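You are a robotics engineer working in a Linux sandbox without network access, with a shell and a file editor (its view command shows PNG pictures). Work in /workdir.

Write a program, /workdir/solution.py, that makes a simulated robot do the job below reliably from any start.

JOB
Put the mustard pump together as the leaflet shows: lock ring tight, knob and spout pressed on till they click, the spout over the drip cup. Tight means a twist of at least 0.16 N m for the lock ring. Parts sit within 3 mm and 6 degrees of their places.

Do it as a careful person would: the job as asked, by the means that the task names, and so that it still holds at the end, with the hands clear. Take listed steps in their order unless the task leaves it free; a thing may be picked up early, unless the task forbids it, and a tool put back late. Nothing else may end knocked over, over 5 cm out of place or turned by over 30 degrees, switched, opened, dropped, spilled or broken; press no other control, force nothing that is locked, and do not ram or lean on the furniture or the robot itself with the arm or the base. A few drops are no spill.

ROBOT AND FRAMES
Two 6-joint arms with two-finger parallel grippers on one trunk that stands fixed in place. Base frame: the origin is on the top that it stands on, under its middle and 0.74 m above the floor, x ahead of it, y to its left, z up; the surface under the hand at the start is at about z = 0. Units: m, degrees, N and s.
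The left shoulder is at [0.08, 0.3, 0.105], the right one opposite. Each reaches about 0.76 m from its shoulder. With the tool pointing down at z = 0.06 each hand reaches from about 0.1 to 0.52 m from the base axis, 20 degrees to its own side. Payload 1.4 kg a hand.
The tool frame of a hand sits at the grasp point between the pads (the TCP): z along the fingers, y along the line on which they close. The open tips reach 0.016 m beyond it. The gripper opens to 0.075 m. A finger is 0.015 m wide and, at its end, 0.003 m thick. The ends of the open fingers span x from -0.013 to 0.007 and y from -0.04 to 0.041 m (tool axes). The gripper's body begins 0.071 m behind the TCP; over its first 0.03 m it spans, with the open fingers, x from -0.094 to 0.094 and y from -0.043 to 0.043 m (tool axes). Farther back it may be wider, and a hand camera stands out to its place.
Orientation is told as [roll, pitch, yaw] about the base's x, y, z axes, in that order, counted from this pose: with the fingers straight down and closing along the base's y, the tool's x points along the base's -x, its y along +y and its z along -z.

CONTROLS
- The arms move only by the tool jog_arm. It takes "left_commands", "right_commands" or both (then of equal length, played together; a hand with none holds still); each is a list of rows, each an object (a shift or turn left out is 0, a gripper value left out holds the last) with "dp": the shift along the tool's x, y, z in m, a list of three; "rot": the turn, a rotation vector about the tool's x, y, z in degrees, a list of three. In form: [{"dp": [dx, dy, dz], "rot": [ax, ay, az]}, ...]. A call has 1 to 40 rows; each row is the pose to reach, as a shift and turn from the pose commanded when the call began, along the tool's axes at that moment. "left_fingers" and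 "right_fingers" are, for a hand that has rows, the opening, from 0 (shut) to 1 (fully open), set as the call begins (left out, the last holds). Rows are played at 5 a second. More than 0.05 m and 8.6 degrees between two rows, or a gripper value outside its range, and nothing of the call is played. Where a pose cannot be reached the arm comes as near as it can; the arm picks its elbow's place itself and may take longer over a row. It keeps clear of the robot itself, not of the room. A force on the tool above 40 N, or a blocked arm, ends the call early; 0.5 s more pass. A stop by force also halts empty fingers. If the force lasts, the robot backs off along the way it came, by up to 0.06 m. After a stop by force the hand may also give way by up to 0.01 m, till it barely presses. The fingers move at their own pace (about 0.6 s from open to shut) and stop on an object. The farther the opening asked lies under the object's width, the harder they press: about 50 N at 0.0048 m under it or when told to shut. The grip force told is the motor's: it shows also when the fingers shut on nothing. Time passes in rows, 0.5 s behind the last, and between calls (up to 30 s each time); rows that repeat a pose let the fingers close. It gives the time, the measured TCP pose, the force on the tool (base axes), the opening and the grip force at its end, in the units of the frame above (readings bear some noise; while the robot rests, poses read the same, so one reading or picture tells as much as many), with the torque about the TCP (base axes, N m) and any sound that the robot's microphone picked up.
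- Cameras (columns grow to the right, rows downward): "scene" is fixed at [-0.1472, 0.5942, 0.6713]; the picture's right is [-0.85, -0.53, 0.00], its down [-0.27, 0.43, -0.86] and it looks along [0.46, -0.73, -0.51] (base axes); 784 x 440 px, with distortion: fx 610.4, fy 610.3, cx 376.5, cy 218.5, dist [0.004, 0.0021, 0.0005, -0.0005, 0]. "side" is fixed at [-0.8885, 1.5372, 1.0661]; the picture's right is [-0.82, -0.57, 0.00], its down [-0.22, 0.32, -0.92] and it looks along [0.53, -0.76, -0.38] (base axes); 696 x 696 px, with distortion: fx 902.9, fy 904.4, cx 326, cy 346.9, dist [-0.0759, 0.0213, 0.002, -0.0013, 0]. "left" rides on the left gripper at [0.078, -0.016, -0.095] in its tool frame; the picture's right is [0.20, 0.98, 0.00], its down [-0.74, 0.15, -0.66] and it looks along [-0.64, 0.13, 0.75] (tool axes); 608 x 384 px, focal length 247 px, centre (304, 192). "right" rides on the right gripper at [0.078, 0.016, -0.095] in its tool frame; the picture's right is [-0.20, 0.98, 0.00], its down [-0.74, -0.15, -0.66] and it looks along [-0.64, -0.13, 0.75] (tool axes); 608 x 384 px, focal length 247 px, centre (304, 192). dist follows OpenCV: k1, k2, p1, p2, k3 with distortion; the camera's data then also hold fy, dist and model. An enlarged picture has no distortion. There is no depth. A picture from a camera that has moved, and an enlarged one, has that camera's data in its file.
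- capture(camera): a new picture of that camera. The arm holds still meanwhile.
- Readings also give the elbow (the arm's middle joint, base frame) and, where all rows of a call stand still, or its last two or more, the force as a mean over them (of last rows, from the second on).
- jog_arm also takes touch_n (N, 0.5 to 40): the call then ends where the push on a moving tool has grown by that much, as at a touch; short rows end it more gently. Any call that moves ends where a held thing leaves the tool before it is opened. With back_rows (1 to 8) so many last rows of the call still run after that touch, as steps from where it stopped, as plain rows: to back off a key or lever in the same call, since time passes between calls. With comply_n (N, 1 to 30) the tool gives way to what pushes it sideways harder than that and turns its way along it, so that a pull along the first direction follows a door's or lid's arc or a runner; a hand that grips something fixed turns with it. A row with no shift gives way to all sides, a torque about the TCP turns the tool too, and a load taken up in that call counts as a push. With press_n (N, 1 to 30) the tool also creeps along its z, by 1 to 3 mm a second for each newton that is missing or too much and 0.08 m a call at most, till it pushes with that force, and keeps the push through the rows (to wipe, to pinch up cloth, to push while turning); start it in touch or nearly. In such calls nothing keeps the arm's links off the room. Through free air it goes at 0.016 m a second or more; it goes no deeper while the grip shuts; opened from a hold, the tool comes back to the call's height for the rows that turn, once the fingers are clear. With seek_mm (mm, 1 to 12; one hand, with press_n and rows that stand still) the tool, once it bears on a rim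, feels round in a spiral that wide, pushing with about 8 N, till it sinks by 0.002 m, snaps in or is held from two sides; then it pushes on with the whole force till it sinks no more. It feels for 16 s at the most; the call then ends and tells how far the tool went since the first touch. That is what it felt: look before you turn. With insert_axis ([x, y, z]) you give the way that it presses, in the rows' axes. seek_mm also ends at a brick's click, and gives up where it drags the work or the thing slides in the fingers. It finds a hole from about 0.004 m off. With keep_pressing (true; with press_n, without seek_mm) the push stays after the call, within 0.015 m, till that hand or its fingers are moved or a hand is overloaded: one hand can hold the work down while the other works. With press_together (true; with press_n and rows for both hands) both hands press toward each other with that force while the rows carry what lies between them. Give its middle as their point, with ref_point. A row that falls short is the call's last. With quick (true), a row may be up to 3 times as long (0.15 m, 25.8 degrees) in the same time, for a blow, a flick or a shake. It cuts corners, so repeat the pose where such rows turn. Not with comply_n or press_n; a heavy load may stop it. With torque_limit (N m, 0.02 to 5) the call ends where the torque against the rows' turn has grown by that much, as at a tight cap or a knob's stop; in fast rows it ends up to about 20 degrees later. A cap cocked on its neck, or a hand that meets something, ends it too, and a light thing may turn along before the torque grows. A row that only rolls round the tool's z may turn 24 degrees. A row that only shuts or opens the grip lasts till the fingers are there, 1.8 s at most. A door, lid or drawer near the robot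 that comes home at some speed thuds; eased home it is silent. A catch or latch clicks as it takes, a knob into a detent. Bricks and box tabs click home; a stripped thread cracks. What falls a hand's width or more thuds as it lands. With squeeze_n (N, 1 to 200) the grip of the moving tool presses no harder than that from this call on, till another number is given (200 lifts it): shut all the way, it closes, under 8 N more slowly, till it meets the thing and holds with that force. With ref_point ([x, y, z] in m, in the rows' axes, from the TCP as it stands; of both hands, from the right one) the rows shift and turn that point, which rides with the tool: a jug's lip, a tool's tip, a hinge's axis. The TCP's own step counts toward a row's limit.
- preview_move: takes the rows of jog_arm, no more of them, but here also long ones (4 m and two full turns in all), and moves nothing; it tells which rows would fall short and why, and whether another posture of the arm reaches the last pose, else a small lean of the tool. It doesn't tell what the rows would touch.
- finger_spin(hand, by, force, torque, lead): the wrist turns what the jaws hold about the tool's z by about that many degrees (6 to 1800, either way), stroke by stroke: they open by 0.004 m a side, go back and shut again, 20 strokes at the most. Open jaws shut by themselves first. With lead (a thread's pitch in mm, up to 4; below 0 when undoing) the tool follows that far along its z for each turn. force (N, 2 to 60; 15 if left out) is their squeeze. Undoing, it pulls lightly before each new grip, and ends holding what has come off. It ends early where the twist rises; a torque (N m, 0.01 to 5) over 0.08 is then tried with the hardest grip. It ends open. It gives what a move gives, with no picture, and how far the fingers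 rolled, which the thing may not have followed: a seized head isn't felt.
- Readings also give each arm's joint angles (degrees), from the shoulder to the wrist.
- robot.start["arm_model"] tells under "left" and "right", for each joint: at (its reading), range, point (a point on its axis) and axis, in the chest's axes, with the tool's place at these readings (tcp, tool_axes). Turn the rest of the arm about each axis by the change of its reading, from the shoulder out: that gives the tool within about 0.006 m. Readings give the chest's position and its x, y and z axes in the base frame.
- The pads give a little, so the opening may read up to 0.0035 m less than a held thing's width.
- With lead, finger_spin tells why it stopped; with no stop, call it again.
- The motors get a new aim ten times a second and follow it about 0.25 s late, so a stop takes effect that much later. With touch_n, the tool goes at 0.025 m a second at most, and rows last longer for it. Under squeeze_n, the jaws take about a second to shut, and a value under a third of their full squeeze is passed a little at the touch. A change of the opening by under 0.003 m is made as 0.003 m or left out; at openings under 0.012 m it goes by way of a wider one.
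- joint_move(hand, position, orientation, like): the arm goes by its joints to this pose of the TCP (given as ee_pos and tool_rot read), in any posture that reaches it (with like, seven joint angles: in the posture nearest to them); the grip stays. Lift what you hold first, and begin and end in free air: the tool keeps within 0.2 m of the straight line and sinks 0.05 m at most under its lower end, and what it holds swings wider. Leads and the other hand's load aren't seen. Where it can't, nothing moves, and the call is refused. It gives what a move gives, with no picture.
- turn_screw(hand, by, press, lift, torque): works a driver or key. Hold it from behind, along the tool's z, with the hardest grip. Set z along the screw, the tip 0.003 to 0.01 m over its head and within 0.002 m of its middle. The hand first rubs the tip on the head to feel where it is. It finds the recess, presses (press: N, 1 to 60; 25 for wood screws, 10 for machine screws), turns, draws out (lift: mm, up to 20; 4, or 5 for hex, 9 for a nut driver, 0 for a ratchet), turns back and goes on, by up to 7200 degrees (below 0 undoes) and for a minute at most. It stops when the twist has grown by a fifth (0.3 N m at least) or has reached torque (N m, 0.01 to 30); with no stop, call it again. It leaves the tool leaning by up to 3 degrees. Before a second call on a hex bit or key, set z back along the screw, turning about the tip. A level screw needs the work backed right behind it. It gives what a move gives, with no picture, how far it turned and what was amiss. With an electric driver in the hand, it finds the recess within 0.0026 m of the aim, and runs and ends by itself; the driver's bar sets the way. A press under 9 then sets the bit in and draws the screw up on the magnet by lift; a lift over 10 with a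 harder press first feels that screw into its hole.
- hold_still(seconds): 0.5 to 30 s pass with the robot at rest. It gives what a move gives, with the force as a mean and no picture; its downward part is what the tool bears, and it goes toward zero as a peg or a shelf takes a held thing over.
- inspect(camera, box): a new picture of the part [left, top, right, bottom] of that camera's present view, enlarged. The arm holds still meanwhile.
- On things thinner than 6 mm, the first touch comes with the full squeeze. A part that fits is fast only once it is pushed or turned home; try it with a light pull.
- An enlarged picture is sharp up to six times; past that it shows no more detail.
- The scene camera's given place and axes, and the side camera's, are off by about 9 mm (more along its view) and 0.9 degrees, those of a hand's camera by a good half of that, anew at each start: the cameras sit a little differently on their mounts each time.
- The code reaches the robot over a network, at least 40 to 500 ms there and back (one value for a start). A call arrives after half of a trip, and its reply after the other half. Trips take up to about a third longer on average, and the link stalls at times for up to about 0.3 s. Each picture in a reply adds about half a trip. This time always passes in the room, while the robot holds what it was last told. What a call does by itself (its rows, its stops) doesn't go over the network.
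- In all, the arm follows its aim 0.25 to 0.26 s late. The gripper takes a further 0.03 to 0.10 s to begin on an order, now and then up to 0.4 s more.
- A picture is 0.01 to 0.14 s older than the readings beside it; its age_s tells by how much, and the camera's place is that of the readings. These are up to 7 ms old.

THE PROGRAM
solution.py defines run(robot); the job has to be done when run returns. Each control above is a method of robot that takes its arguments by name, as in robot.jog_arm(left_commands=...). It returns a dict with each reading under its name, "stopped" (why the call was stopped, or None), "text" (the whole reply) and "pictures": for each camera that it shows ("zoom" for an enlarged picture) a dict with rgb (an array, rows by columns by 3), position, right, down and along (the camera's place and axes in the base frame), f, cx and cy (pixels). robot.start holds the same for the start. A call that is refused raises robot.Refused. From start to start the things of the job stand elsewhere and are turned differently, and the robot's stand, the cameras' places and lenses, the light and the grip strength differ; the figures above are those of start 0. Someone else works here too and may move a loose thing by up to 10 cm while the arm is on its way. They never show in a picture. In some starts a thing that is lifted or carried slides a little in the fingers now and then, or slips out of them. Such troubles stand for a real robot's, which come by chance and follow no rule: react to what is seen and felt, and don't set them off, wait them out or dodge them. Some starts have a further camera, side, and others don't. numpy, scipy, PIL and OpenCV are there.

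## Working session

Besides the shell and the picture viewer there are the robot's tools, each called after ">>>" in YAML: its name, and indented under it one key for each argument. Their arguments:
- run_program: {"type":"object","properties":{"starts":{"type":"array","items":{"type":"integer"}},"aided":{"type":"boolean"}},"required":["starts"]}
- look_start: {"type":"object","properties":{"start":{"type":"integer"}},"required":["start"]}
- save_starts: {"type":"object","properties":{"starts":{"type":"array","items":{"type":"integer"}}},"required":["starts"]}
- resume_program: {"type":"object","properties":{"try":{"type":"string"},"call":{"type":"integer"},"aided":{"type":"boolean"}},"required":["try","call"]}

Start 0 reads:
clock: 0.0
left_ee_pos: [0.3974, 0.2947, 0.1162]
left_tool_rot: [-0.6, 0.4, 0.4]
left_ft_force: [-0.5, -0.7, 0.2]
left_torque: [-0.01, 0.0, 0.02]
left_finger_gap: 0.075
left_gripper_force: 0.1
left_joint angles: [0.5, 24.8, 0.0, 76.3, 79.2, 89.4, 0.9]
left_elbow: [0.191, 0.299, 0.3452]
right_ee_pos: [0.1616, -0.5361, 0.1529]
right_tool_rot: [1.1, -0.2, -0.6]
right_ft_force: [-0.2, 0.1, 0.3]
right_torque: [0.0, -0.01, -0.04]
right_finger_gap: 0.075
right_gripper_force: 0.0
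right_joint angles: [-58.9, 2.2, 0.0, 96.0, 82.6, 89.2, -58.3]
right_elbow: [0.076, -0.3261, 0.369]
chest position: [-0.0001, 0.0001, 0.1051]
chest axes: [[1.0, 0.0, 0.0], [0.0, 1.0, 0.0], [0.0, 0.0, 1.0]]
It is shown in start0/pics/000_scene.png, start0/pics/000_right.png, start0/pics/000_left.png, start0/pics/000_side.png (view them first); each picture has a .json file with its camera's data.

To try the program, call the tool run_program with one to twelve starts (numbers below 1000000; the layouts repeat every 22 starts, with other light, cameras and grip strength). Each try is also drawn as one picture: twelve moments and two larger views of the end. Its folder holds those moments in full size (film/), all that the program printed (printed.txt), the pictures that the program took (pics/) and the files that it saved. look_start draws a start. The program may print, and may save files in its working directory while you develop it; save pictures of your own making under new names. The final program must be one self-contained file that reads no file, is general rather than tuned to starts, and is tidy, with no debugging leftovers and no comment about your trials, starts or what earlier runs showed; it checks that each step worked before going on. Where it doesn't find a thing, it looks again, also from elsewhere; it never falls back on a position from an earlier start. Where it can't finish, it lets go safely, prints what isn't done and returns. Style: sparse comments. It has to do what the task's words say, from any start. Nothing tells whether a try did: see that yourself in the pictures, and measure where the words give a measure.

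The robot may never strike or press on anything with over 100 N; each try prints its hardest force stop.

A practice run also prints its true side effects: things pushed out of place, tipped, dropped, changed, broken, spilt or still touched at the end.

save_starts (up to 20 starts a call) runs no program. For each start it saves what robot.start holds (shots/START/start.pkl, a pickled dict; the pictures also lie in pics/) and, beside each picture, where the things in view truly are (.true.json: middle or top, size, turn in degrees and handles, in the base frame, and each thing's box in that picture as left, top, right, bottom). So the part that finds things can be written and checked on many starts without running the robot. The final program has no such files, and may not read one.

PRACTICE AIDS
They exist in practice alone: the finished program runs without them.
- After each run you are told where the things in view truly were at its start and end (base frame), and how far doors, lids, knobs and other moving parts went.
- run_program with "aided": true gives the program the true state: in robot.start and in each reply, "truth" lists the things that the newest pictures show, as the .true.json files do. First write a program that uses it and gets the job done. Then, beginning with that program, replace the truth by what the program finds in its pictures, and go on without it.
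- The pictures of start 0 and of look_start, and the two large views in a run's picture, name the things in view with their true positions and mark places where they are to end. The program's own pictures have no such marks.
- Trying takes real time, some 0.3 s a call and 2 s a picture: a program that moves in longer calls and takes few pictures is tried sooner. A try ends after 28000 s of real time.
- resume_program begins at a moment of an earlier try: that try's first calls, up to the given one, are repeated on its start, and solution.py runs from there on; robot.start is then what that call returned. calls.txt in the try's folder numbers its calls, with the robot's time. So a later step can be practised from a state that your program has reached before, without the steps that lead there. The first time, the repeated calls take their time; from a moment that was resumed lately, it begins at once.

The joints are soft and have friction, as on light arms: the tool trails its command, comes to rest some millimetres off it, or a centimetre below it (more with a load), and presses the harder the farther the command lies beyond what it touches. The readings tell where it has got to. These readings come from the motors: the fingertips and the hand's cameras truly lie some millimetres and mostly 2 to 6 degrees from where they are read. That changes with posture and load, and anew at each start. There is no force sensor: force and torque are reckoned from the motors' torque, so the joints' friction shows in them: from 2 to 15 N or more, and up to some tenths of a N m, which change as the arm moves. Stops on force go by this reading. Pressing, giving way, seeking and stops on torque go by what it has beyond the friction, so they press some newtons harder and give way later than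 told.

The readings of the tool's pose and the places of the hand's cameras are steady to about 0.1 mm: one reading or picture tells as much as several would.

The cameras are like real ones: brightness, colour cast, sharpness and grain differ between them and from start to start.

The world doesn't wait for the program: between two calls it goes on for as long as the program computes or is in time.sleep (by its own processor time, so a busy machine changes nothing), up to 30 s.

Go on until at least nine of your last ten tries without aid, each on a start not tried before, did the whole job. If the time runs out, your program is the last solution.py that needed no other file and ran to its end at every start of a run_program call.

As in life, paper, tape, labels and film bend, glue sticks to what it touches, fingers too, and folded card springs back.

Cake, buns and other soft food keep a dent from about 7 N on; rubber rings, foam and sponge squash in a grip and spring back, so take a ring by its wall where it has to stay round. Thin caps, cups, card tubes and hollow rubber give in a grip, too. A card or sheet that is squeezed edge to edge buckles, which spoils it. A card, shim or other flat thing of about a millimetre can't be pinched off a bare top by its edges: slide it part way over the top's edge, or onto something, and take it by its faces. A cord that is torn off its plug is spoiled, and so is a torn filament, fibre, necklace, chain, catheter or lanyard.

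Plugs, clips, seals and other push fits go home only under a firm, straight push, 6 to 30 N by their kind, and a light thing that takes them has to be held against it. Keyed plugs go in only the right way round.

```bash
cd /workdir; ls -laR . | head -50; cat start0/pics/*.json; nproc; free -g; python3 -V; pip list 2>/dev/null
```

```text
.:
total 16
drwxr-xr-x  4 agent agent 4096 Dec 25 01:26 .
drwxr-xr-x 22 root  root  4096 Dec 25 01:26 ..
drwxr-xr-x  2 agent agent 4096 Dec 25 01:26 pics
drwxr-xr-x  3 agent agent 4096 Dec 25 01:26 start0

./pics:
total 8
drwxr-xr-x 2 agent agent 4096 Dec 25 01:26 .
drwxr-xr-x 4 agent agent 4096 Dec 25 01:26 ..

./start0:
total 12
drwxr-xr-x 3 agent agent 4096 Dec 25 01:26 .
drwxr-xr-x 4 agent agent 4096 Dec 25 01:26 ..
drwxr-xr-x 2 agent agent 4096 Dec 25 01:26 pics

./start0/pics:
total 1816
drwxr-xr-x 2 agent agent   4096 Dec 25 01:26 .
drwxr-xr-x 3 agent agent   4096 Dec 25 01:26 ..
-rw-r--r-- 1 agent agent    197 Jan  1  1970 000_left.json
-rw-r--r-- 1 agent agent 317251 Jan  1  1970 000_left.png
-rw-r--r-- 1 agent agent    200 Jan  1  1970 000_right.json
-rw-r--r-- 1 agent agent 280095 Jan  1  1970 000_right.png
-rw-r--r-- 1 agent agent    277 Jan  1  1970 000_scene.json
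-rw-r--r-- 1 agent agent 482849 Jan  1  1970 000_scene.png
-rw-r--r-- 1 agent agent    278 Jan  1  1970 000_side.json
-rw-r--r-- 1 agent agent 748051 Jan  1  1970 000_side.png
{"position": [0.3196, 0.2787, 0.2105], "right": [-0.2088, 0.9779, -0.0089], "down": [0.7412, 0.1642, 0.651], "along": [0.638, 0.1293, -0.7591], "f": 246.9, "cx": 304.0, "cy": 192.0, "age_s": 0.031}{"position": [0.0831, -0.5212, 0.2474], "right": [0.2129, 0.9769, 0.0205], "down": [0.7343, -0.1738, 0.6562], "along": [0.6446, -0.1247, -0.7544], "f": 246.9, "cx": 304.0, "cy": 192.0, "age_s": 0.025}{"position": [-0.1472, 0.5942, 0.6713], "right": [-0.8481, -0.5298, 0.0], "down": [-0.2685, 0.4298, -0.8621], "along": [0.4568, -0.7311, -0.5068], "f": 610.4, "cx": 376.5, "cy": 218.5, "fy": 610.3, "dist": [0.004, 0.0021, 0.0005, -0.0005, 0], "model": "radial", "age_s": 0.061}{"position": [-0.8885, 1.5372, 1.0661], "right": [-0.8204, -0.5718, 0.0], "down": [-0.2198, 0.3154, -0.9231], "along": [0.5279, -0.7573, -0.3845], "f": 902.9, "cx": 326.0, "cy": 346.9, "fy": 904.4, "dist": [-0.0759, 0.0213, 0.002, -0.0013, 0], "model": "radial", "age_s": 0.064}2
               total        used        free      shared  buff/cache   available
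Mem:               3           0           3           0           0           3
Swap:              0           0           0
Python 3.13.15
```

View /workdir/start0/pics/000_scene.png

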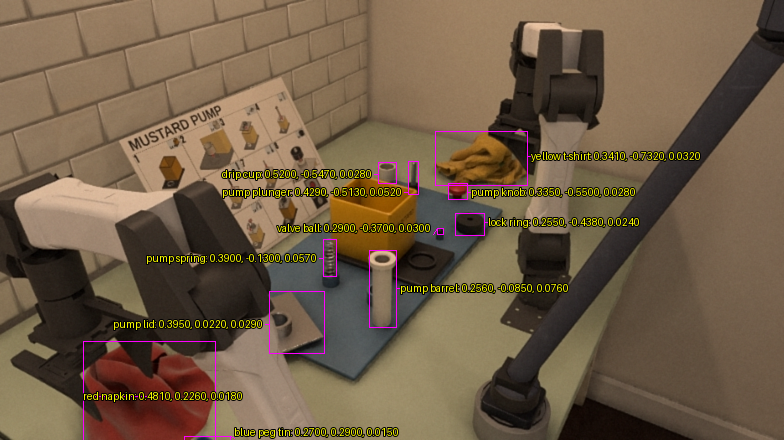

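View /workdir/start0/pics/000_right.png

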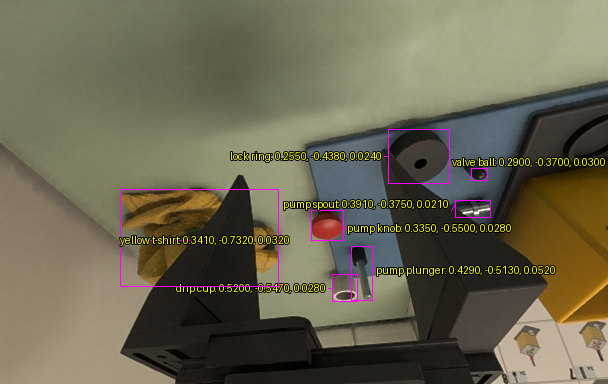

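View /workdir/start0/pics/000_left.png

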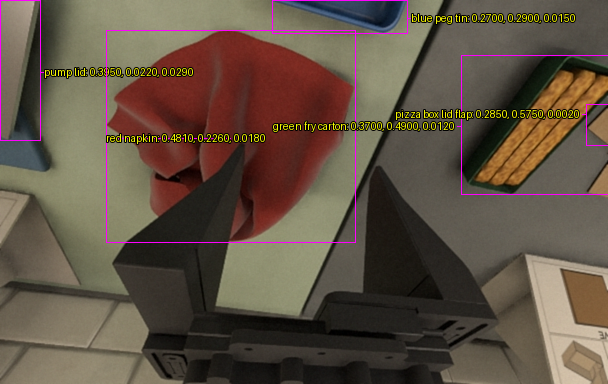

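View /workdir/start0/pics/000_side.png

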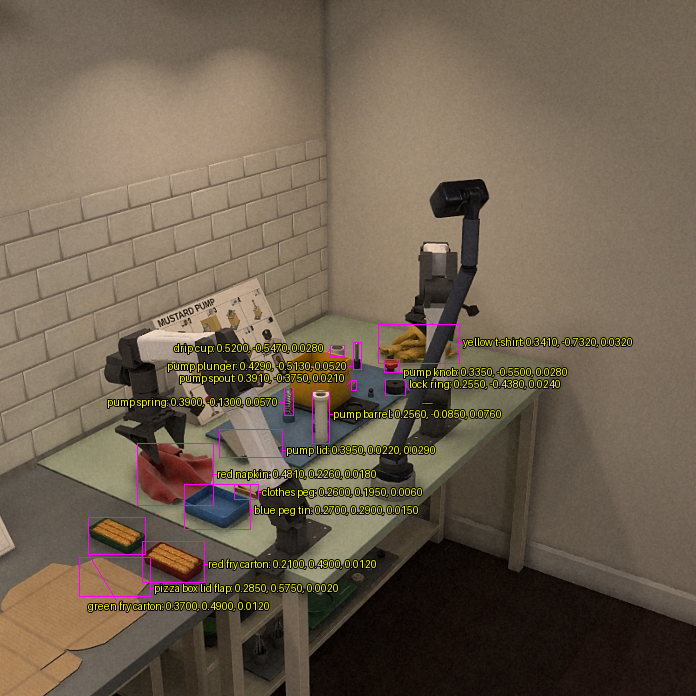

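>>> save_starts:
  starts: [0,1,2,3,4,5,6,7,8,9,10,11,12,13,14,15,16,17,18,19]

```text
shots/0: start.pkl, pics/000_scene.true.json, pics/000_right.true.json, pics/000_left.true.json, pics/000_side.true.json
shots/1: start.pkl, pics/000_scene.true.json, pics/000_right.true.json, pics/000_left.true.json, pics/000_side.true.json
start 2: the simulator could not run this start; take another
shots/3: start.pkl, pics/000_scene.true.json, pics/000_right.true.json, pics/000_left.true.json, pics/000_side.true.json
shots/4: start.pkl, pics/000_scene.true.json, pics/000_right.true.json, pics/000_left.true.json, pics/000_side.true.json
shots/5: start.pkl, pics/000_scene.true.json, pics/000_right.true.json, pics/000_left.true.json, pics/000_side.true.json
shots/6: start.pkl, pics/000_scene.true.json, pics/000_right.true.json, pics/000_left.true.json, pics/000_side.true.json
shots/7: start.pkl, pics/000_scene.true.json, pics/000_right.true.json, pics/000_left.true.json, pics/000_side.true.json
shots/8: start.pkl, pics/000_scene.true.json, pics/000_right.true.json, pics/000_left.true.json, pics/000_side.true.json
shots/9: start.pkl, pics/000_scene.true.json, pics/000_right.true.json, pics/000_left.true.json, pics/000_side.true.json
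shots/10: start.pkl, pics/000_scene.true.json, pics/000_right.true.json, pics/000_left.true.json, pics/000_side.true.json
shots/11: start.pkl, pics/000_scene.true.json, pics/000_right.true.json, pics/000_left.true.json, pics/000_side.true.json
start 12: the simulator could not run this start; take another
shots/13: start.pkl, pics/000_scene.true.json, pics/000_right.true.json, pics/000_left.true.json, pics/000_side.true.json
shots/14: start.pkl, pics/000_scene.true.json, pics/000_right.true.json, pics/000_left.true.json, pics/000_side.true.json
shots/15: start.pkl, pics/000_scene.true.json, pics/000_right.true.json, pics/000_left.true.json, pics/000_side.true.json
shots/16: start.pkl, pics/000_scene.true.json, pics/000_right.true.json, pics/000_left.true.json, pics/000_side.true.json
shots/17: start.pkl, pics/000_scene.true.json, pics/000_right.true.json, pics/000_left.true.json, pics/000_side.true.json
shots/18: start.pkl, pics/000_scene.true.json, pics/000_right.true.json, pics/000_left.true.json, pics/000_side.true.json
shots/19: start.pkl, pics/000_scene.true.json, pics/000_right.true.json, pics/000_left.true.json, pics/000_side.true.json
```

```bash
cd /workdir; python3 -c "
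import numpy, scipy, cv2, PIL; print(numpy.__version__, scipy.__version__, cv2.__version__, PIL.__version__)"; python3 -c "import matplotlib" ; python3 -c "import torch"; python3 -c "import sklearn"; which gcc g++ cc; ls shots shots/0 shots/0/*
```

```text
2.3.5 1.16.1 4.12.0 12.3.0
shots/0/start.pkl

shots:
0
1
10
11
13
14
15
16
17
18
19
3
4
5
6
7
8
9

shots/0:
pics
start.pkl

shots/0/pics:
000_left.json
000_left.png
000_left.true.json
000_right.json
000_right.png
000_right.true.json
000_scene.json
000_scene.png
000_scene.true.json
000_side.json
000_side.png
000_side.true.jsonTraceback (most recent call last):
  File "<string>", line 1, in <module>
    import matplotlib
ModuleNotFoundError: No module named 'matplotlib'
Traceback (most recent call last):
  File "<string>", line 1, in <module>
    import torch
ModuleNotFoundError: No module named 'torch'
Traceback (most recent call last):
  File "<string>", line 1, in <module>
    import sklearn
ModuleNotFoundError: No module named 'sklearn'
which: no gcc in (/usr/local/sbin:/usr/local/bin:/usr/sbin:/usr/bin:/sbin:/bin)
which: no g++ in (/usr/local/sbin:/usr/local/bin:/usr/sbin:/usr/bin:/sbin:/bin)
which: no cc in (/usr/local/sbin:/usr/local/bin:/usr/sbin:/usr/bin:/sbin:/bin)
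```

```bash
cd /workdir; for c in scene right left side; do cat shots/0/pics/000_$c.true.json; echo; done; python3 -c "
import pickle
d=pickle.load(open('shots/0/start.pkl','rb'))
for k,v in d.items():
    if k=='pictures':
        for c,p in v.items(): print(c,{a:(b if a!='rgb' else b.shape) for a,b in p.items()})
    else: print(k,':',v)
"
```

```text
{"time_s": 0.0, "things": [{"name": "drip cup", "centre": [0.52, -0.547, 0.028], "size": [0.042, 0.042, 0.032], "yaw": 23.0, "tilt": 0, "foot_top_z": [0.012, 0.044], "box": [378, 162, 396, 183]}, {"name": "pump lid", "centre": [0.395, 0.022, 0.029], "size": [0.114, 0.134, 0.034], "yaw": 61.0, "tilt": 0, "foot_top_z": [0.012, 0.046], "box": [269, 291, 324, 353]}, {"name": "pump barrel", "centre": [0.256, -0.085, 0.076], "size": [0.042, 0.042, 0.128], "yaw": -9.0, "tilt": 0, "foot_top_z": [0.012, 0.14], "box": [369, 250, 396, 327]}, {"name": "valve ball", "centre": [0.29, -0.37, 0.03], "size": [0.014, 0.014, 0.014], "yaw": 91.0, "tilt": 1, "foot_top_z": [0.023, 0.037], "box": [437, 228, 443, 234]}, {"name": "pump spring", "centre": [0.39, -0.13, 0.057], "size": [0.022, 0.021, 0.09], "yaw": -90.0, "tilt": 0, "foot_top_z": [0.012, 0.102], "box": [323, 239, 336, 276]}, {"name": "pump plunger", "centre": [0.429, -0.513, 0.052], "size": [0.023, 0.022, 0.08], "yaw": 129.0, "tilt": 0, "foot_top_z": [0.012, 0.092], "box": [408, 161, 418, 194]}, {"name": "lock ring", "centre": [0.255, -0.438, 0.024], "size": [0.056, 0.056, 0.023], "yaw": -122.0, "tilt": 0, "foot_top_z": [0.012, 0.035], "box": [455, 213, 484, 235]}, {"name": "pump knob", "centre": [0.335, -0.55, 0.028], "size": [0.042, 0.042, 0.031], "yaw": -51.0, "tilt": 0, "foot_top_z": [0.012, 0.043], "box": [448, 183, 467, 199]}, {"name": "pump spout", "centre": [0.391, -0.375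, 0.021], "size": [0.022, 0.082, 0.078], "yaw": -79.0, "tilt": 95, "foot_top_z": [0.007, 0.036]}, {"name": "red napkin", "centre": [0.481, 0.226, 0.018], "corners": [[0.355, 0.229, 0.002], [0.459, 0.111, 0.001], [0.558, 0.227, 0.019], [0.422, 0.334, 0.002]], "top_z": 0.052, "own_corners": [[0.499, 0.219, 0.008], [0.533, 0.145, 0.01], [0.459, 0.111, 0.001], [0.379, 0.328, 0.001]], "lies_open": 0.33, "box": [83, 341, 215, 450]}, {"name": "blue peg tin", "centre": [0.27, 0.29, 0.015], "size": [0.09, 0.12, 0.03], "yaw": -90.0, "tilt": 0, "foot_top_z": [0.0, 0.03], "box": [184, 436, 230, 450]}, {"name": "clothes peg", "centre": [0.26, 0.195, 0.006], "size": [0.016, 0.072, 0.011], "yaw": -90.0, "tilt": 0, "foot_top_z": [0.0, 0.011]}, {"name": "green fry carton", "centre": [0.37, 0.49, 0.012], "size": [0.054, 0.118, 0.024], "yaw": -90.0, "tilt": 0, "foot_top_z": [0.0, 0.025]}, {"name": "yellow t-shirt", "centre": [0.341, -0.732, 0.032], "corners": [[0.241, -0.803, 0.004], [0.29, -0.833, 0.004], [0.458, -0.685, 0.008], [0.385, -0.633, 0.002]], "top_z": 0.111, "own_corners": [[0.345, -0.811, 0.001], [0.337, -0.739, 0.001], [0.439, -0.683, 0.001], [0.264, -0.787, 0.001]], "lies_open": 0.21, "neck": [0.363, -0.648, 0.005], "box": [435, 131, 527, 185]}, {"name": "red fry carton", "centre": [0.21, 0.49, 0.012], "size": [0.054, 0.118, 0.024], "yaw": -90.0, "tilt": 0, "foot_top_z": [0.0, 0.025]}, {"name": "pizza box lid flap", "centre": [0.285, 0.575, 0.002], "handles": [[0.285, 0.56, 0.002]], "moves": "turns", "axis": [-1.0, 0.0, 0.0], "pivot": [0.285, 0.597, 0.002], "now": 0.0, "shut_open": [90.0, 0.0]}]}
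{"time_s": 0.0, "things": [{"name": "drip cup", "centre": [0.52, -0.547, 0.028], "size": [0.042, 0.042, 0.032], "yaw": 23.0, "tilt": 0, "foot_top_z": [0.012, 0.044], "box": [332, 274, 357, 301]}, {"name": "pump lid", "centre": [0.395, 0.022, 0.029], "size": [0.114, 0.134, 0.034], "yaw": 61.0, "tilt": 0, "foot_top_z": [0.012, 0.046]}, {"name": "pump barrel", "centre": [0.256, -0.085, 0.076], "size": [0.042, 0.042, 0.128], "yaw": -9.0, "tilt": 0, "foot_top_z": [0.012, 0.14]}, {"name": "valve ball", "centre": [0.29, -0.37, 0.03], "size": [0.014, 0.014, 0.014], "yaw": 91.0, "tilt": 1, "foot_top_z": [0.023, 0.037], "box": [471, 168, 487, 180]}, {"name": "pump spring", "centre": [0.39, -0.13, 0.057], "size": [0.022, 0.021, 0.09], "yaw": -90.0, "tilt": 0, "foot_top_z": [0.012, 0.102]}, {"name": "pump plunger", "centre": [0.429, -0.513, 0.052], "size": [0.023, 0.022, 0.08], "yaw": 129.0, "tilt": 0, "foot_top_z": [0.012, 0.092], "box": [351, 246, 372, 300]}, {"name": "lock ring", "centre": [0.255, -0.438, 0.024], "size": [0.056, 0.056, 0.023], "yaw": -122.0, "tilt": 0, "foot_top_z": [0.012, 0.035], "box": [388, 129, 449, 183]}, {"name": "pump knob", "centre": [0.335, -0.55, 0.028], "size": [0.042, 0.042, 0.031], "yaw": -51.0, "tilt": 0, "foot_top_z": [0.012, 0.043], "box": [311, 210, 343, 240]}, {"name": "pump spout", "centre": [0.391, -0.375, 0.021], "size": [0.022, 0.082, 0.078], "yaw": -79.0, "tilt": 95, "foot_top_z": [0.007, 0.036], "box": [455, 200, 490, 217]}, {"name": "red napkin", "centre": [0.481, 0.226, 0.018], "corners": [[0.355, 0.229, 0.002], [0.459, 0.111, 0.001], [0.558, 0.227, 0.019], [0.422, 0.334, 0.002]], "top_z": 0.052, "own_corners": [[0.499, 0.219, 0.008], [0.533, 0.145, 0.01], [0.459, 0.111, 0.001], [0.379, 0.328, 0.001]], "lies_open": 0.33}, {"name": "blue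 peg tin", "centre": [0.27, 0.29, 0.015], "size": [0.09, 0.12, 0.03], "yaw": -90.0, "tilt": 0, "foot_top_z": [0.0, 0.03]}, {"name": "clothes peg", "centre": [0.26, 0.195, 0.006], "size": [0.016, 0.072, 0.011], "yaw": -90.0, "tilt": 0, "foot_top_z": [0.0, 0.011]}, {"name": "green fry carton", "centre": [0.37, 0.49, 0.012], "size": [0.054, 0.118, 0.024], "yaw": -90.0, "tilt": 0, "foot_top_z": [0.0, 0.025]}, {"name": "yellow t-shirt", "centre": [0.341, -0.732, 0.032], "corners": [[0.241, -0.803, 0.004], [0.29, -0.833, 0.004], [0.458, -0.685, 0.008], [0.385, -0.633, 0.002]], "top_z": 0.111, "own_corners": [[0.345, -0.811, 0.001], [0.337, -0.739, 0.001], [0.439, -0.683, 0.001], [0.264, -0.787, 0.001]], "lies_open": 0.21, "neck": [0.363, -0.648, 0.005], "box": [120, 189, 278, 286]}, {"name": "red fry carton", "centre": [0.21, 0.49, 0.012], "size": [0.054, 0.118, 0.024], "yaw": -90.0, "tilt": 0, "foot_top_z": [0.0, 0.025]}, {"name": "pizza box lid flap", "centre": [0.285, 0.575, 0.002], "handles": [[0.285, 0.56, 0.002]], "moves": "turns", "axis": [-1.0, 0.0, 0.0], "pivot": [0.285, 0.597, 0.002], "now": 0.0, "shut_open": [90.0, 0.0]}]}
{"time_s": 0.0, "things": [{"name": "drip cup", "centre": [0.52, -0.547, 0.028], "size": [0.042, 0.042, 0.032], "yaw": 23.0, "tilt": 0, "foot_top_z": [0.012, 0.044]}, {"name": "pump lid", "centre": [0.395, 0.022, 0.029], "size": [0.114, 0.134, 0.034], "yaw": 61.0, "tilt": 0, "foot_top_z": [0.012, 0.046], "box": [0, 0, 40, 140]}, {"name": "pump barrel", "centre": [0.256, -0.085, 0.076], "size": [0.042, 0.042, 0.128], "yaw": -9.0, "tilt": 0, "foot_top_z": [0.012, 0.14]}, {"name": "valve ball", "centre": [0.29, -0.37, 0.03], "size": [0.014, 0.014, 0.014], "yaw": 91.0, "tilt": 1, "foot_top_z": [0.023, 0.037]}, {"name": "pump spring", "centre": [0.39,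 -0.13, 0.057], "size": [0.022, 0.021, 0.09], "yaw": -90.0, "tilt": 0, "foot_top_z": [0.012, 0.102]}, {"name": "pump plunger", "centre": [0.429, -0.513, 0.052], "size": [0.023, 0.022, 0.08], "yaw": 129.0, "tilt": 0, "foot_top_z": [0.012, 0.092]}, {"name": "lock ring", "centre": [0.255, -0.438, 0.024], "size": [0.056, 0.056, 0.023], "yaw": -122.0, "tilt": 0, "foot_top_z": [0.012, 0.035]}, {"name": "pump knob", "centre": [0.335, -0.55, 0.028], "size": [0.042, 0.042, 0.031], "yaw": -51.0, "tilt": 0, "foot_top_z": [0.012, 0.043]}, {"name": "pump spout", "centre": [0.391, -0.375, 0.021], "size": [0.022, 0.082, 0.078], "yaw": -79.0, "tilt": 95, "foot_top_z": [0.007, 0.036]}, {"name": "red napkin", "centre": [0.481, 0.226, 0.018], "corners": [[0.355, 0.229, 0.002], [0.459, 0.111, 0.001], [0.558, 0.227, 0.019], [0.422, 0.334, 0.002]], "top_z": 0.052, "own_corners": [[0.499, 0.219, 0.008], [0.533, 0.145, 0.01], [0.459, 0.111, 0.001], [0.379, 0.328, 0.001]], "lies_open": 0.33, "box": [106, 30, 355, 242]}, {"name": "blue peg tin", "centre": [0.27, 0.29, 0.015], "size": [0.09, 0.12, 0.03], "yaw": -90.0, "tilt": 0, "foot_top_z": [0.0, 0.03], "box": [272, 0, 407, 33]}, {"name": "clothes peg", "centre": [0.26, 0.195, 0.006], "size": [0.016, 0.072, 0.011], "yaw": -90.0, "tilt": 0, "foot_top_z": [0.0, 0.011]}, {"name": "green fry carton", "centre": [0.37, 0.49, 0.012], "size": [0.054, 0.118, 0.024], "yaw": -90.0, "tilt": 0, "foot_top_z": [0.0, 0.025], "box": [461, 55, 608, 194]}, {"name": "yellow t-shirt", "centre": [0.341, -0.732, 0.032], "corners": [[0.241, -0.803, 0.004], [0.29, -0.833, 0.004], [0.458, -0.685, 0.008], [0.385, -0.633, 0.002]], "top_z": 0.111, "own_corners": [[0.345, -0.811, 0.001], [0.337, -0.739, 0.001], [0.439, -0.683, 0.001], [0.264, -0.787, 0.001]], "lies_open": 0.21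, "neck": [0.363, -0.648, 0.005]}, {"name": "red fry carton", "centre": [0.21, 0.49, 0.012], "size": [0.054, 0.118, 0.024], "yaw": -90.0, "tilt": 0, "foot_top_z": [0.0, 0.025]}, {"name": "pizza box lid flap", "centre": [0.285, 0.575, 0.002], "handles": [[0.285, 0.56, 0.002]], "moves": "turns", "axis": [-1.0, 0.0, 0.0], "pivot": [0.285, 0.597, 0.002], "now": 0.0, "shut_open": [90.0, 0.0], "box": [586, 104, 608, 145]}]}
{"time_s": 0.0, "things": [{"name": "drip cup", "centre": [0.52, -0.547, 0.028], "size": [0.042, 0.042, 0.032], "yaw": 23.0, "tilt": 0, "foot_top_z": [0.012, 0.044], "box": [330, 345, 344, 356]}, {"name": "pump lid", "centre": [0.395, 0.022, 0.029], "size": [0.114, 0.134, 0.034], "yaw": 61.0, "tilt": 0, "foot_top_z": [0.012, 0.046], "box": [219, 429, 282, 457]}, {"name": "pump barrel", "centre": [0.256, -0.085, 0.076], "size": [0.042, 0.042, 0.128], "yaw": -9.0, "tilt": 0, "foot_top_z": [0.012, 0.14], "box": [312, 391, 329, 443]}, {"name": "valve ball", "centre": [0.29, -0.37, 0.03], "size": [0.014, 0.014, 0.014], "yaw": 91.0, "tilt": 1, "foot_top_z": [0.023, 0.037]}, {"name": "pump spring", "centre": [0.39, -0.13, 0.057], "size": [0.022, 0.021, 0.09], "yaw": -90.0, "tilt": 0, "foot_top_z": [0.012, 0.102], "box": [284, 387, 293, 415]}, {"name": "pump plunger", "centre": [0.429, -0.513, 0.052], "size": [0.023, 0.022, 0.08], "yaw": 129.0, "tilt": 0, "foot_top_z": [0.012, 0.092], "box": [353, 342, 361, 369]}, {"name": "lock ring", "centre": [0.255, -0.438, 0.024], "size": [0.056, 0.056, 0.023], "yaw": -122.0, "tilt": 0, "foot_top_z": [0.012, 0.035], "box": [385, 379, 405, 395]}, {"name": "pump knob", "centre": [0.335, -0.55, 0.028], "size": [0.042, 0.042, 0.031], "yaw": -51.0, "tilt": 0, "foot_top_z": [0.012, 0.043], "box": [384, 359, 399, 372]}, {"name": "pump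 spout", "centre": [0.391, -0.375, 0.021], "size": [0.022, 0.082, 0.078], "yaw": -79.0, "tilt": 95, "foot_top_z": [0.007, 0.036], "box": [351, 380, 356, 390]}, {"name": "red napkin", "centre": [0.481, 0.226, 0.018], "corners": [[0.355, 0.229, 0.002], [0.459, 0.111, 0.001], [0.558, 0.227, 0.019], [0.422, 0.334, 0.002]], "top_z": 0.052, "own_corners": [[0.499, 0.219, 0.008], [0.533, 0.145, 0.01], [0.459, 0.111, 0.001], [0.379, 0.328, 0.001]], "lies_open": 0.33, "box": [137, 443, 213, 505]}, {"name": "blue peg tin", "centre": [0.27, 0.29, 0.015], "size": [0.09, 0.12, 0.03], "yaw": -90.0, "tilt": 0, "foot_top_z": [0.0, 0.03], "box": [184, 484, 250, 529]}, {"name": "clothes peg", "centre": [0.26, 0.195, 0.006], "size": [0.016, 0.072, 0.011], "yaw": -90.0, "tilt": 0, "foot_top_z": [0.0, 0.011], "box": [234, 484, 258, 499]}, {"name": "green fry carton", "centre": [0.37, 0.49, 0.012], "size": [0.054, 0.118, 0.024], "yaw": -90.0, "tilt": 0, "foot_top_z": [0.0, 0.025], "box": [88, 517, 145, 554]}, {"name": "yellow t-shirt", "centre": [0.341, -0.732, 0.032], "corners": [[0.241, -0.803, 0.004], [0.29, -0.833, 0.004], [0.458, -0.685, 0.008], [0.385, -0.633, 0.002]], "top_z": 0.111, "own_corners": [[0.345, -0.811, 0.001], [0.337, -0.739, 0.001], [0.439, -0.683, 0.001], [0.264, -0.787, 0.001]], "lies_open": 0.21, "neck": [0.363, -0.648, 0.005], "box": [378, 324, 459, 363]}, {"name": "red fry carton", "centre": [0.21, 0.49, 0.012], "size": [0.054, 0.118, 0.024], "yaw": -90.0, "tilt": 0, "foot_top_z": [0.0, 0.025], "box": [142, 541, 204, 582]}, {"name": "pizza box lid flap", "centre": [0.285, 0.575, 0.002], "handles": [[0.285, 0.56, 0.002]], "moves": "turns", "axis": [-1.0, 0.0, 0.0], "pivot": [0.285, 0.597, 0.002], "now": 0.0, "shut_open": [90.0, 0.0], "box": [79, 557, 150, 596]}]}
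stopped : None
text : clock: 0.0
left_ee_pos: [0.3974, 0.2947, 0.1162]
left_tool_rot: [-0.6, 0.4, 0.4]
left_ft_force: [-0.5, -0.7, 0.2]
left_torque: [-0.01, 0.0, 0.02]
left_finger_gap: 0.075
left_gripper_force: 0.1
left_joint angles: [0.5, 24.8, 0.0, 76.3, 79.2, 89.4, 0.9]
left_elbow: [0.191, 0.299, 0.3452]
right_ee_pos: [0.1616, -0.5361, 0.1529]
right_tool_rot: [1.1, -0.2, -0.6]
right_ft_force: [-0.2, 0.1, 0.3]
right_torque: [0.0, -0.01, -0.04]
right_finger_gap: 0.075
right_gripper_force: 0.0
right_joint angles: [-58.9, 2.2, 0.0, 96.0, 82.6, 89.2, -58.3]
right_elbow: [0.076, -0.3261, 0.369]
chest position: [-0.0001, 0.0001, 0.1051]
chest axes: [[1.0, 0.0, 0.0], [0.0, 1.0, 0.0], [0.0, 0.0, 1.0]]
clock : 0.0
left_ee_pos : [0.3974, 0.2947, 0.1162]
left_tool_rot : [-0.6, 0.4, 0.4]
left_ft_force : [-0.5, -0.7, 0.2]
left_torque : [-0.01, 0.0, 0.02]
left_finger_gap : 0.075
left_gripper_force : 0.1
left_joint angles : [0.5, 24.8, 0.0, 76.3, 79.2, 89.4, 0.9]
left_elbow : [0.191, 0.299, 0.3452]
right_ee_pos : [0.1616, -0.5361, 0.1529]
right_tool_rot : [1.1, -0.2, -0.6]
right_ft_force : [-0.2, 0.1, 0.3]
right_torque : [0.0, -0.01, -0.04]
right_finger_gap : 0.075
right_gripper_force : 0.0
right_joint angles : [-58.9, 2.2, 0.0, 96.0, 82.6, 89.2, -58.3]
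right_elbow : [0.076, -0.3261, 0.369]
chest position : [-0.0001, 0.0001, 0.1051]
chest axes : [[1.0, 0.0, 0.0], [0.0, 1.0, 0.0], [0.0, 0.0, 1.0]]
scene {'position': array([-0.1472,  0.5942,  0.6713]), 'right': array([-0.8481, -0.5298,  0.    ]), 'down': array([-0.2685,  0.4298, -0.8621]), 'along': array([ 0.4568, -0.7311, -0.5068]), 'f': 610.4, 'cx': 376.5, 'cy': 218.5, 'fy': 610.3, 'dist': array([ 0.004 ,  0.0021,  0.0005, -0.0005,  0.    ]), 'model': 'radial', 'age_s': 0.061, 'rgb': (440, 784, 3)}
right {'position': array([ 0.0831, -0.5212,  0.2474]), 'right': array([0.2129, 0.9769, 0.0205]), 'down': array([ 0.7343, -0.1738,  0.6562]), 'along': array([ 0.6446, -0.1247, -0.7544]), 'f': 246.9, 'cx': 304.0, 'cy': 192.0, 'age_s': 0.025, 'rgb': (384, 608, 3)}
left {'position': array([0.3196, 0.2787, 0.2105]), 'right': array([-0.2088,  0.9779, -0.0089]), 'down': array([0.7412, 0.1642, 0.651 ]), 'along': array([ 0.638 ,  0.1293, -0.7591]), 'f': 246.9, 'cx': 304.0, 'cy': 192.0, 'age_s': 0.031, 'rgb': (384, 608, 3)}
side {'position': array([-0.8885,  1.5372,  1.0661]), 'right': array([-0.8204, -0.5718,  0.    ]), 'down': array([-0.2198,  0.3154, -0.9231]), 'along': array([ 0.5279, -0.7573, -0.3845]), 'f': 902.9, 'cx': 326.0, 'cy': 346.9, 'fy': 904.4, 'dist': array([-0.0759,  0.0213,  0.002 , -0.0013,  0.    ]), 'model': 'radial', 'age_s': 0.064, 'rgb': (696, 696, 3)}
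arm_model : {'left': {'at': [0.48, 24.85, 0.0, 76.3, 79.19, 89.39, 0.86], 'range': [[-148.0, 173.0], [-88.0, 118.0], [0.0, 0.0], [2.0, 175.0], [-88.0, 88.0], [2.0, 178.0], [-118.0, 118.0]], 'point': [[0.06, 0.3, -0.0409], [0.08, 0.2998, 0.0], [0.08, 0.2998, 0.0], [0.1909, 0.2989, 0.2396], [0.4429, 0.2968, 0.2511], [0.482, 0.2965, 0.1768], [0.4422, 0.2964, 0.1418]], 'axis': [[0.0, 0.0, -1.0], [0.0084, 1.0, 0.0], [0.0, 0.0, 0.0], [0.0084, 1.0, 0.0], [0.0084, 1.0, 0.0], [0.9999, -0.0084, -0.006], [0.0061, 0.0106, 0.9999]], 'slides': [False, False, False, False, False, False, False], 'tcp': [0.3974, 0.2947, 0.0111], 'tool_axes': [[-1.0, -0.0066, 0.0062], [-0.0067, 0.9999, -0.0106], [-0.0061, -0.0106, -0.9999]]}, 'right': {'at': [-58.85, 2.24, 0.0, 95.98, 82.63, 89.24, -58.3], 'range': [[-148.0, 173.0], [-88.0, 118.0], [0.0, 0.0], [2.0, 175.0], [-88.0, 88.0], [2.0, 178.0], [-118.0, 118.0]], 'point': [[0.06, -0.3, -0.0409], [0.0704, -0.3171, 0.0], [0.0704, -0.3171, 0.0], [0.0757, -0.326, 0.2638], [0.2056, -0.5408, 0.2882], [0.2254, -0.5737, 0.2136], [0.2051, -0.5392, 0.1789]], 'axis': [[0.0, 0.0, 1.0], [0.8558, 0.5173, 0.0], [0.0, 0.0, 0.0], [0.8558, 0.5173, 0.0], [0.8558, 0.5173, 0.0], [-0.5172, 0.8557, 0.015], [0.0035, 0.0197, -0.9998]], 'slides': [False, False, False, False, False, False, False], 'tcp': [0.1616, -0.5362, 0.0478], 'tool_axes': [[-0.9999, 0.0097, -0.0033], [0.0097, 0.9998, 0.0197], [0.0035, 0.0197, -0.9998]]}}
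```

>>> look_start:
  start: 1

```text
clock: 0.0
left_ee_pos: [0.3981, 0.2951, 0.1196]
left_tool_rot: [-0.5, 0.1, 0.3]
left_ft_force: [-0.6, 0.2, -1.7]
left_torque: [-0.04, 0.0, -0.04]
left_finger_gap: 0.0749
left_gripper_force: 0.1
left_joint angles: [0.5, 24.8, 0.0, 75.5, 79.8, 89.5, 0.8]
left_elbow: [0.191, 0.2988, 0.3452]
right_ee_pos: [0.293, -0.3735, 0.1266]
right_tool_rot: [0.9, 0.1, -0.4]
right_ft_force: [-0.1, 0.8, -0.9]
right_torque: [0.01, 0.04, -0.02]
right_finger_gap: 0.0749
right_gripper_force: 0.1
right_joint angles: [-15.4, 3.4, 0.0, 100.8, 76.1, 89.2, -15.0]
right_elbow: [0.094, -0.309, 0.3689]
chest position: [-0.0, 0.0, 0.105]
chest axes: [[1.0, 0.0, 0.0], [0.0, 1.0, 0.0], [0.0, 0.0, 1.0]]
pictures: runs/002_start1/pics/000_scene.png, runs/002_start1/pics/000_right.png, runs/002_start1/pics/000_left.png, runs/002_start1/pics/000_side.png
```

>>> save_starts:
  starts: [20,21,24,34]

```text
shots/20: start.pkl, pics/000_scene.true.json, pics/000_right.true.json, pics/000_left.true.json, pics/000_side.true.json
shots/21: start.pkl, pics/000_scene.true.json, pics/000_right.true.json, pics/000_left.true.json, pics/000_side.true.json
start 24: the simulator could not run this start; take another
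start 34: the simulator could not run this start; take another
```

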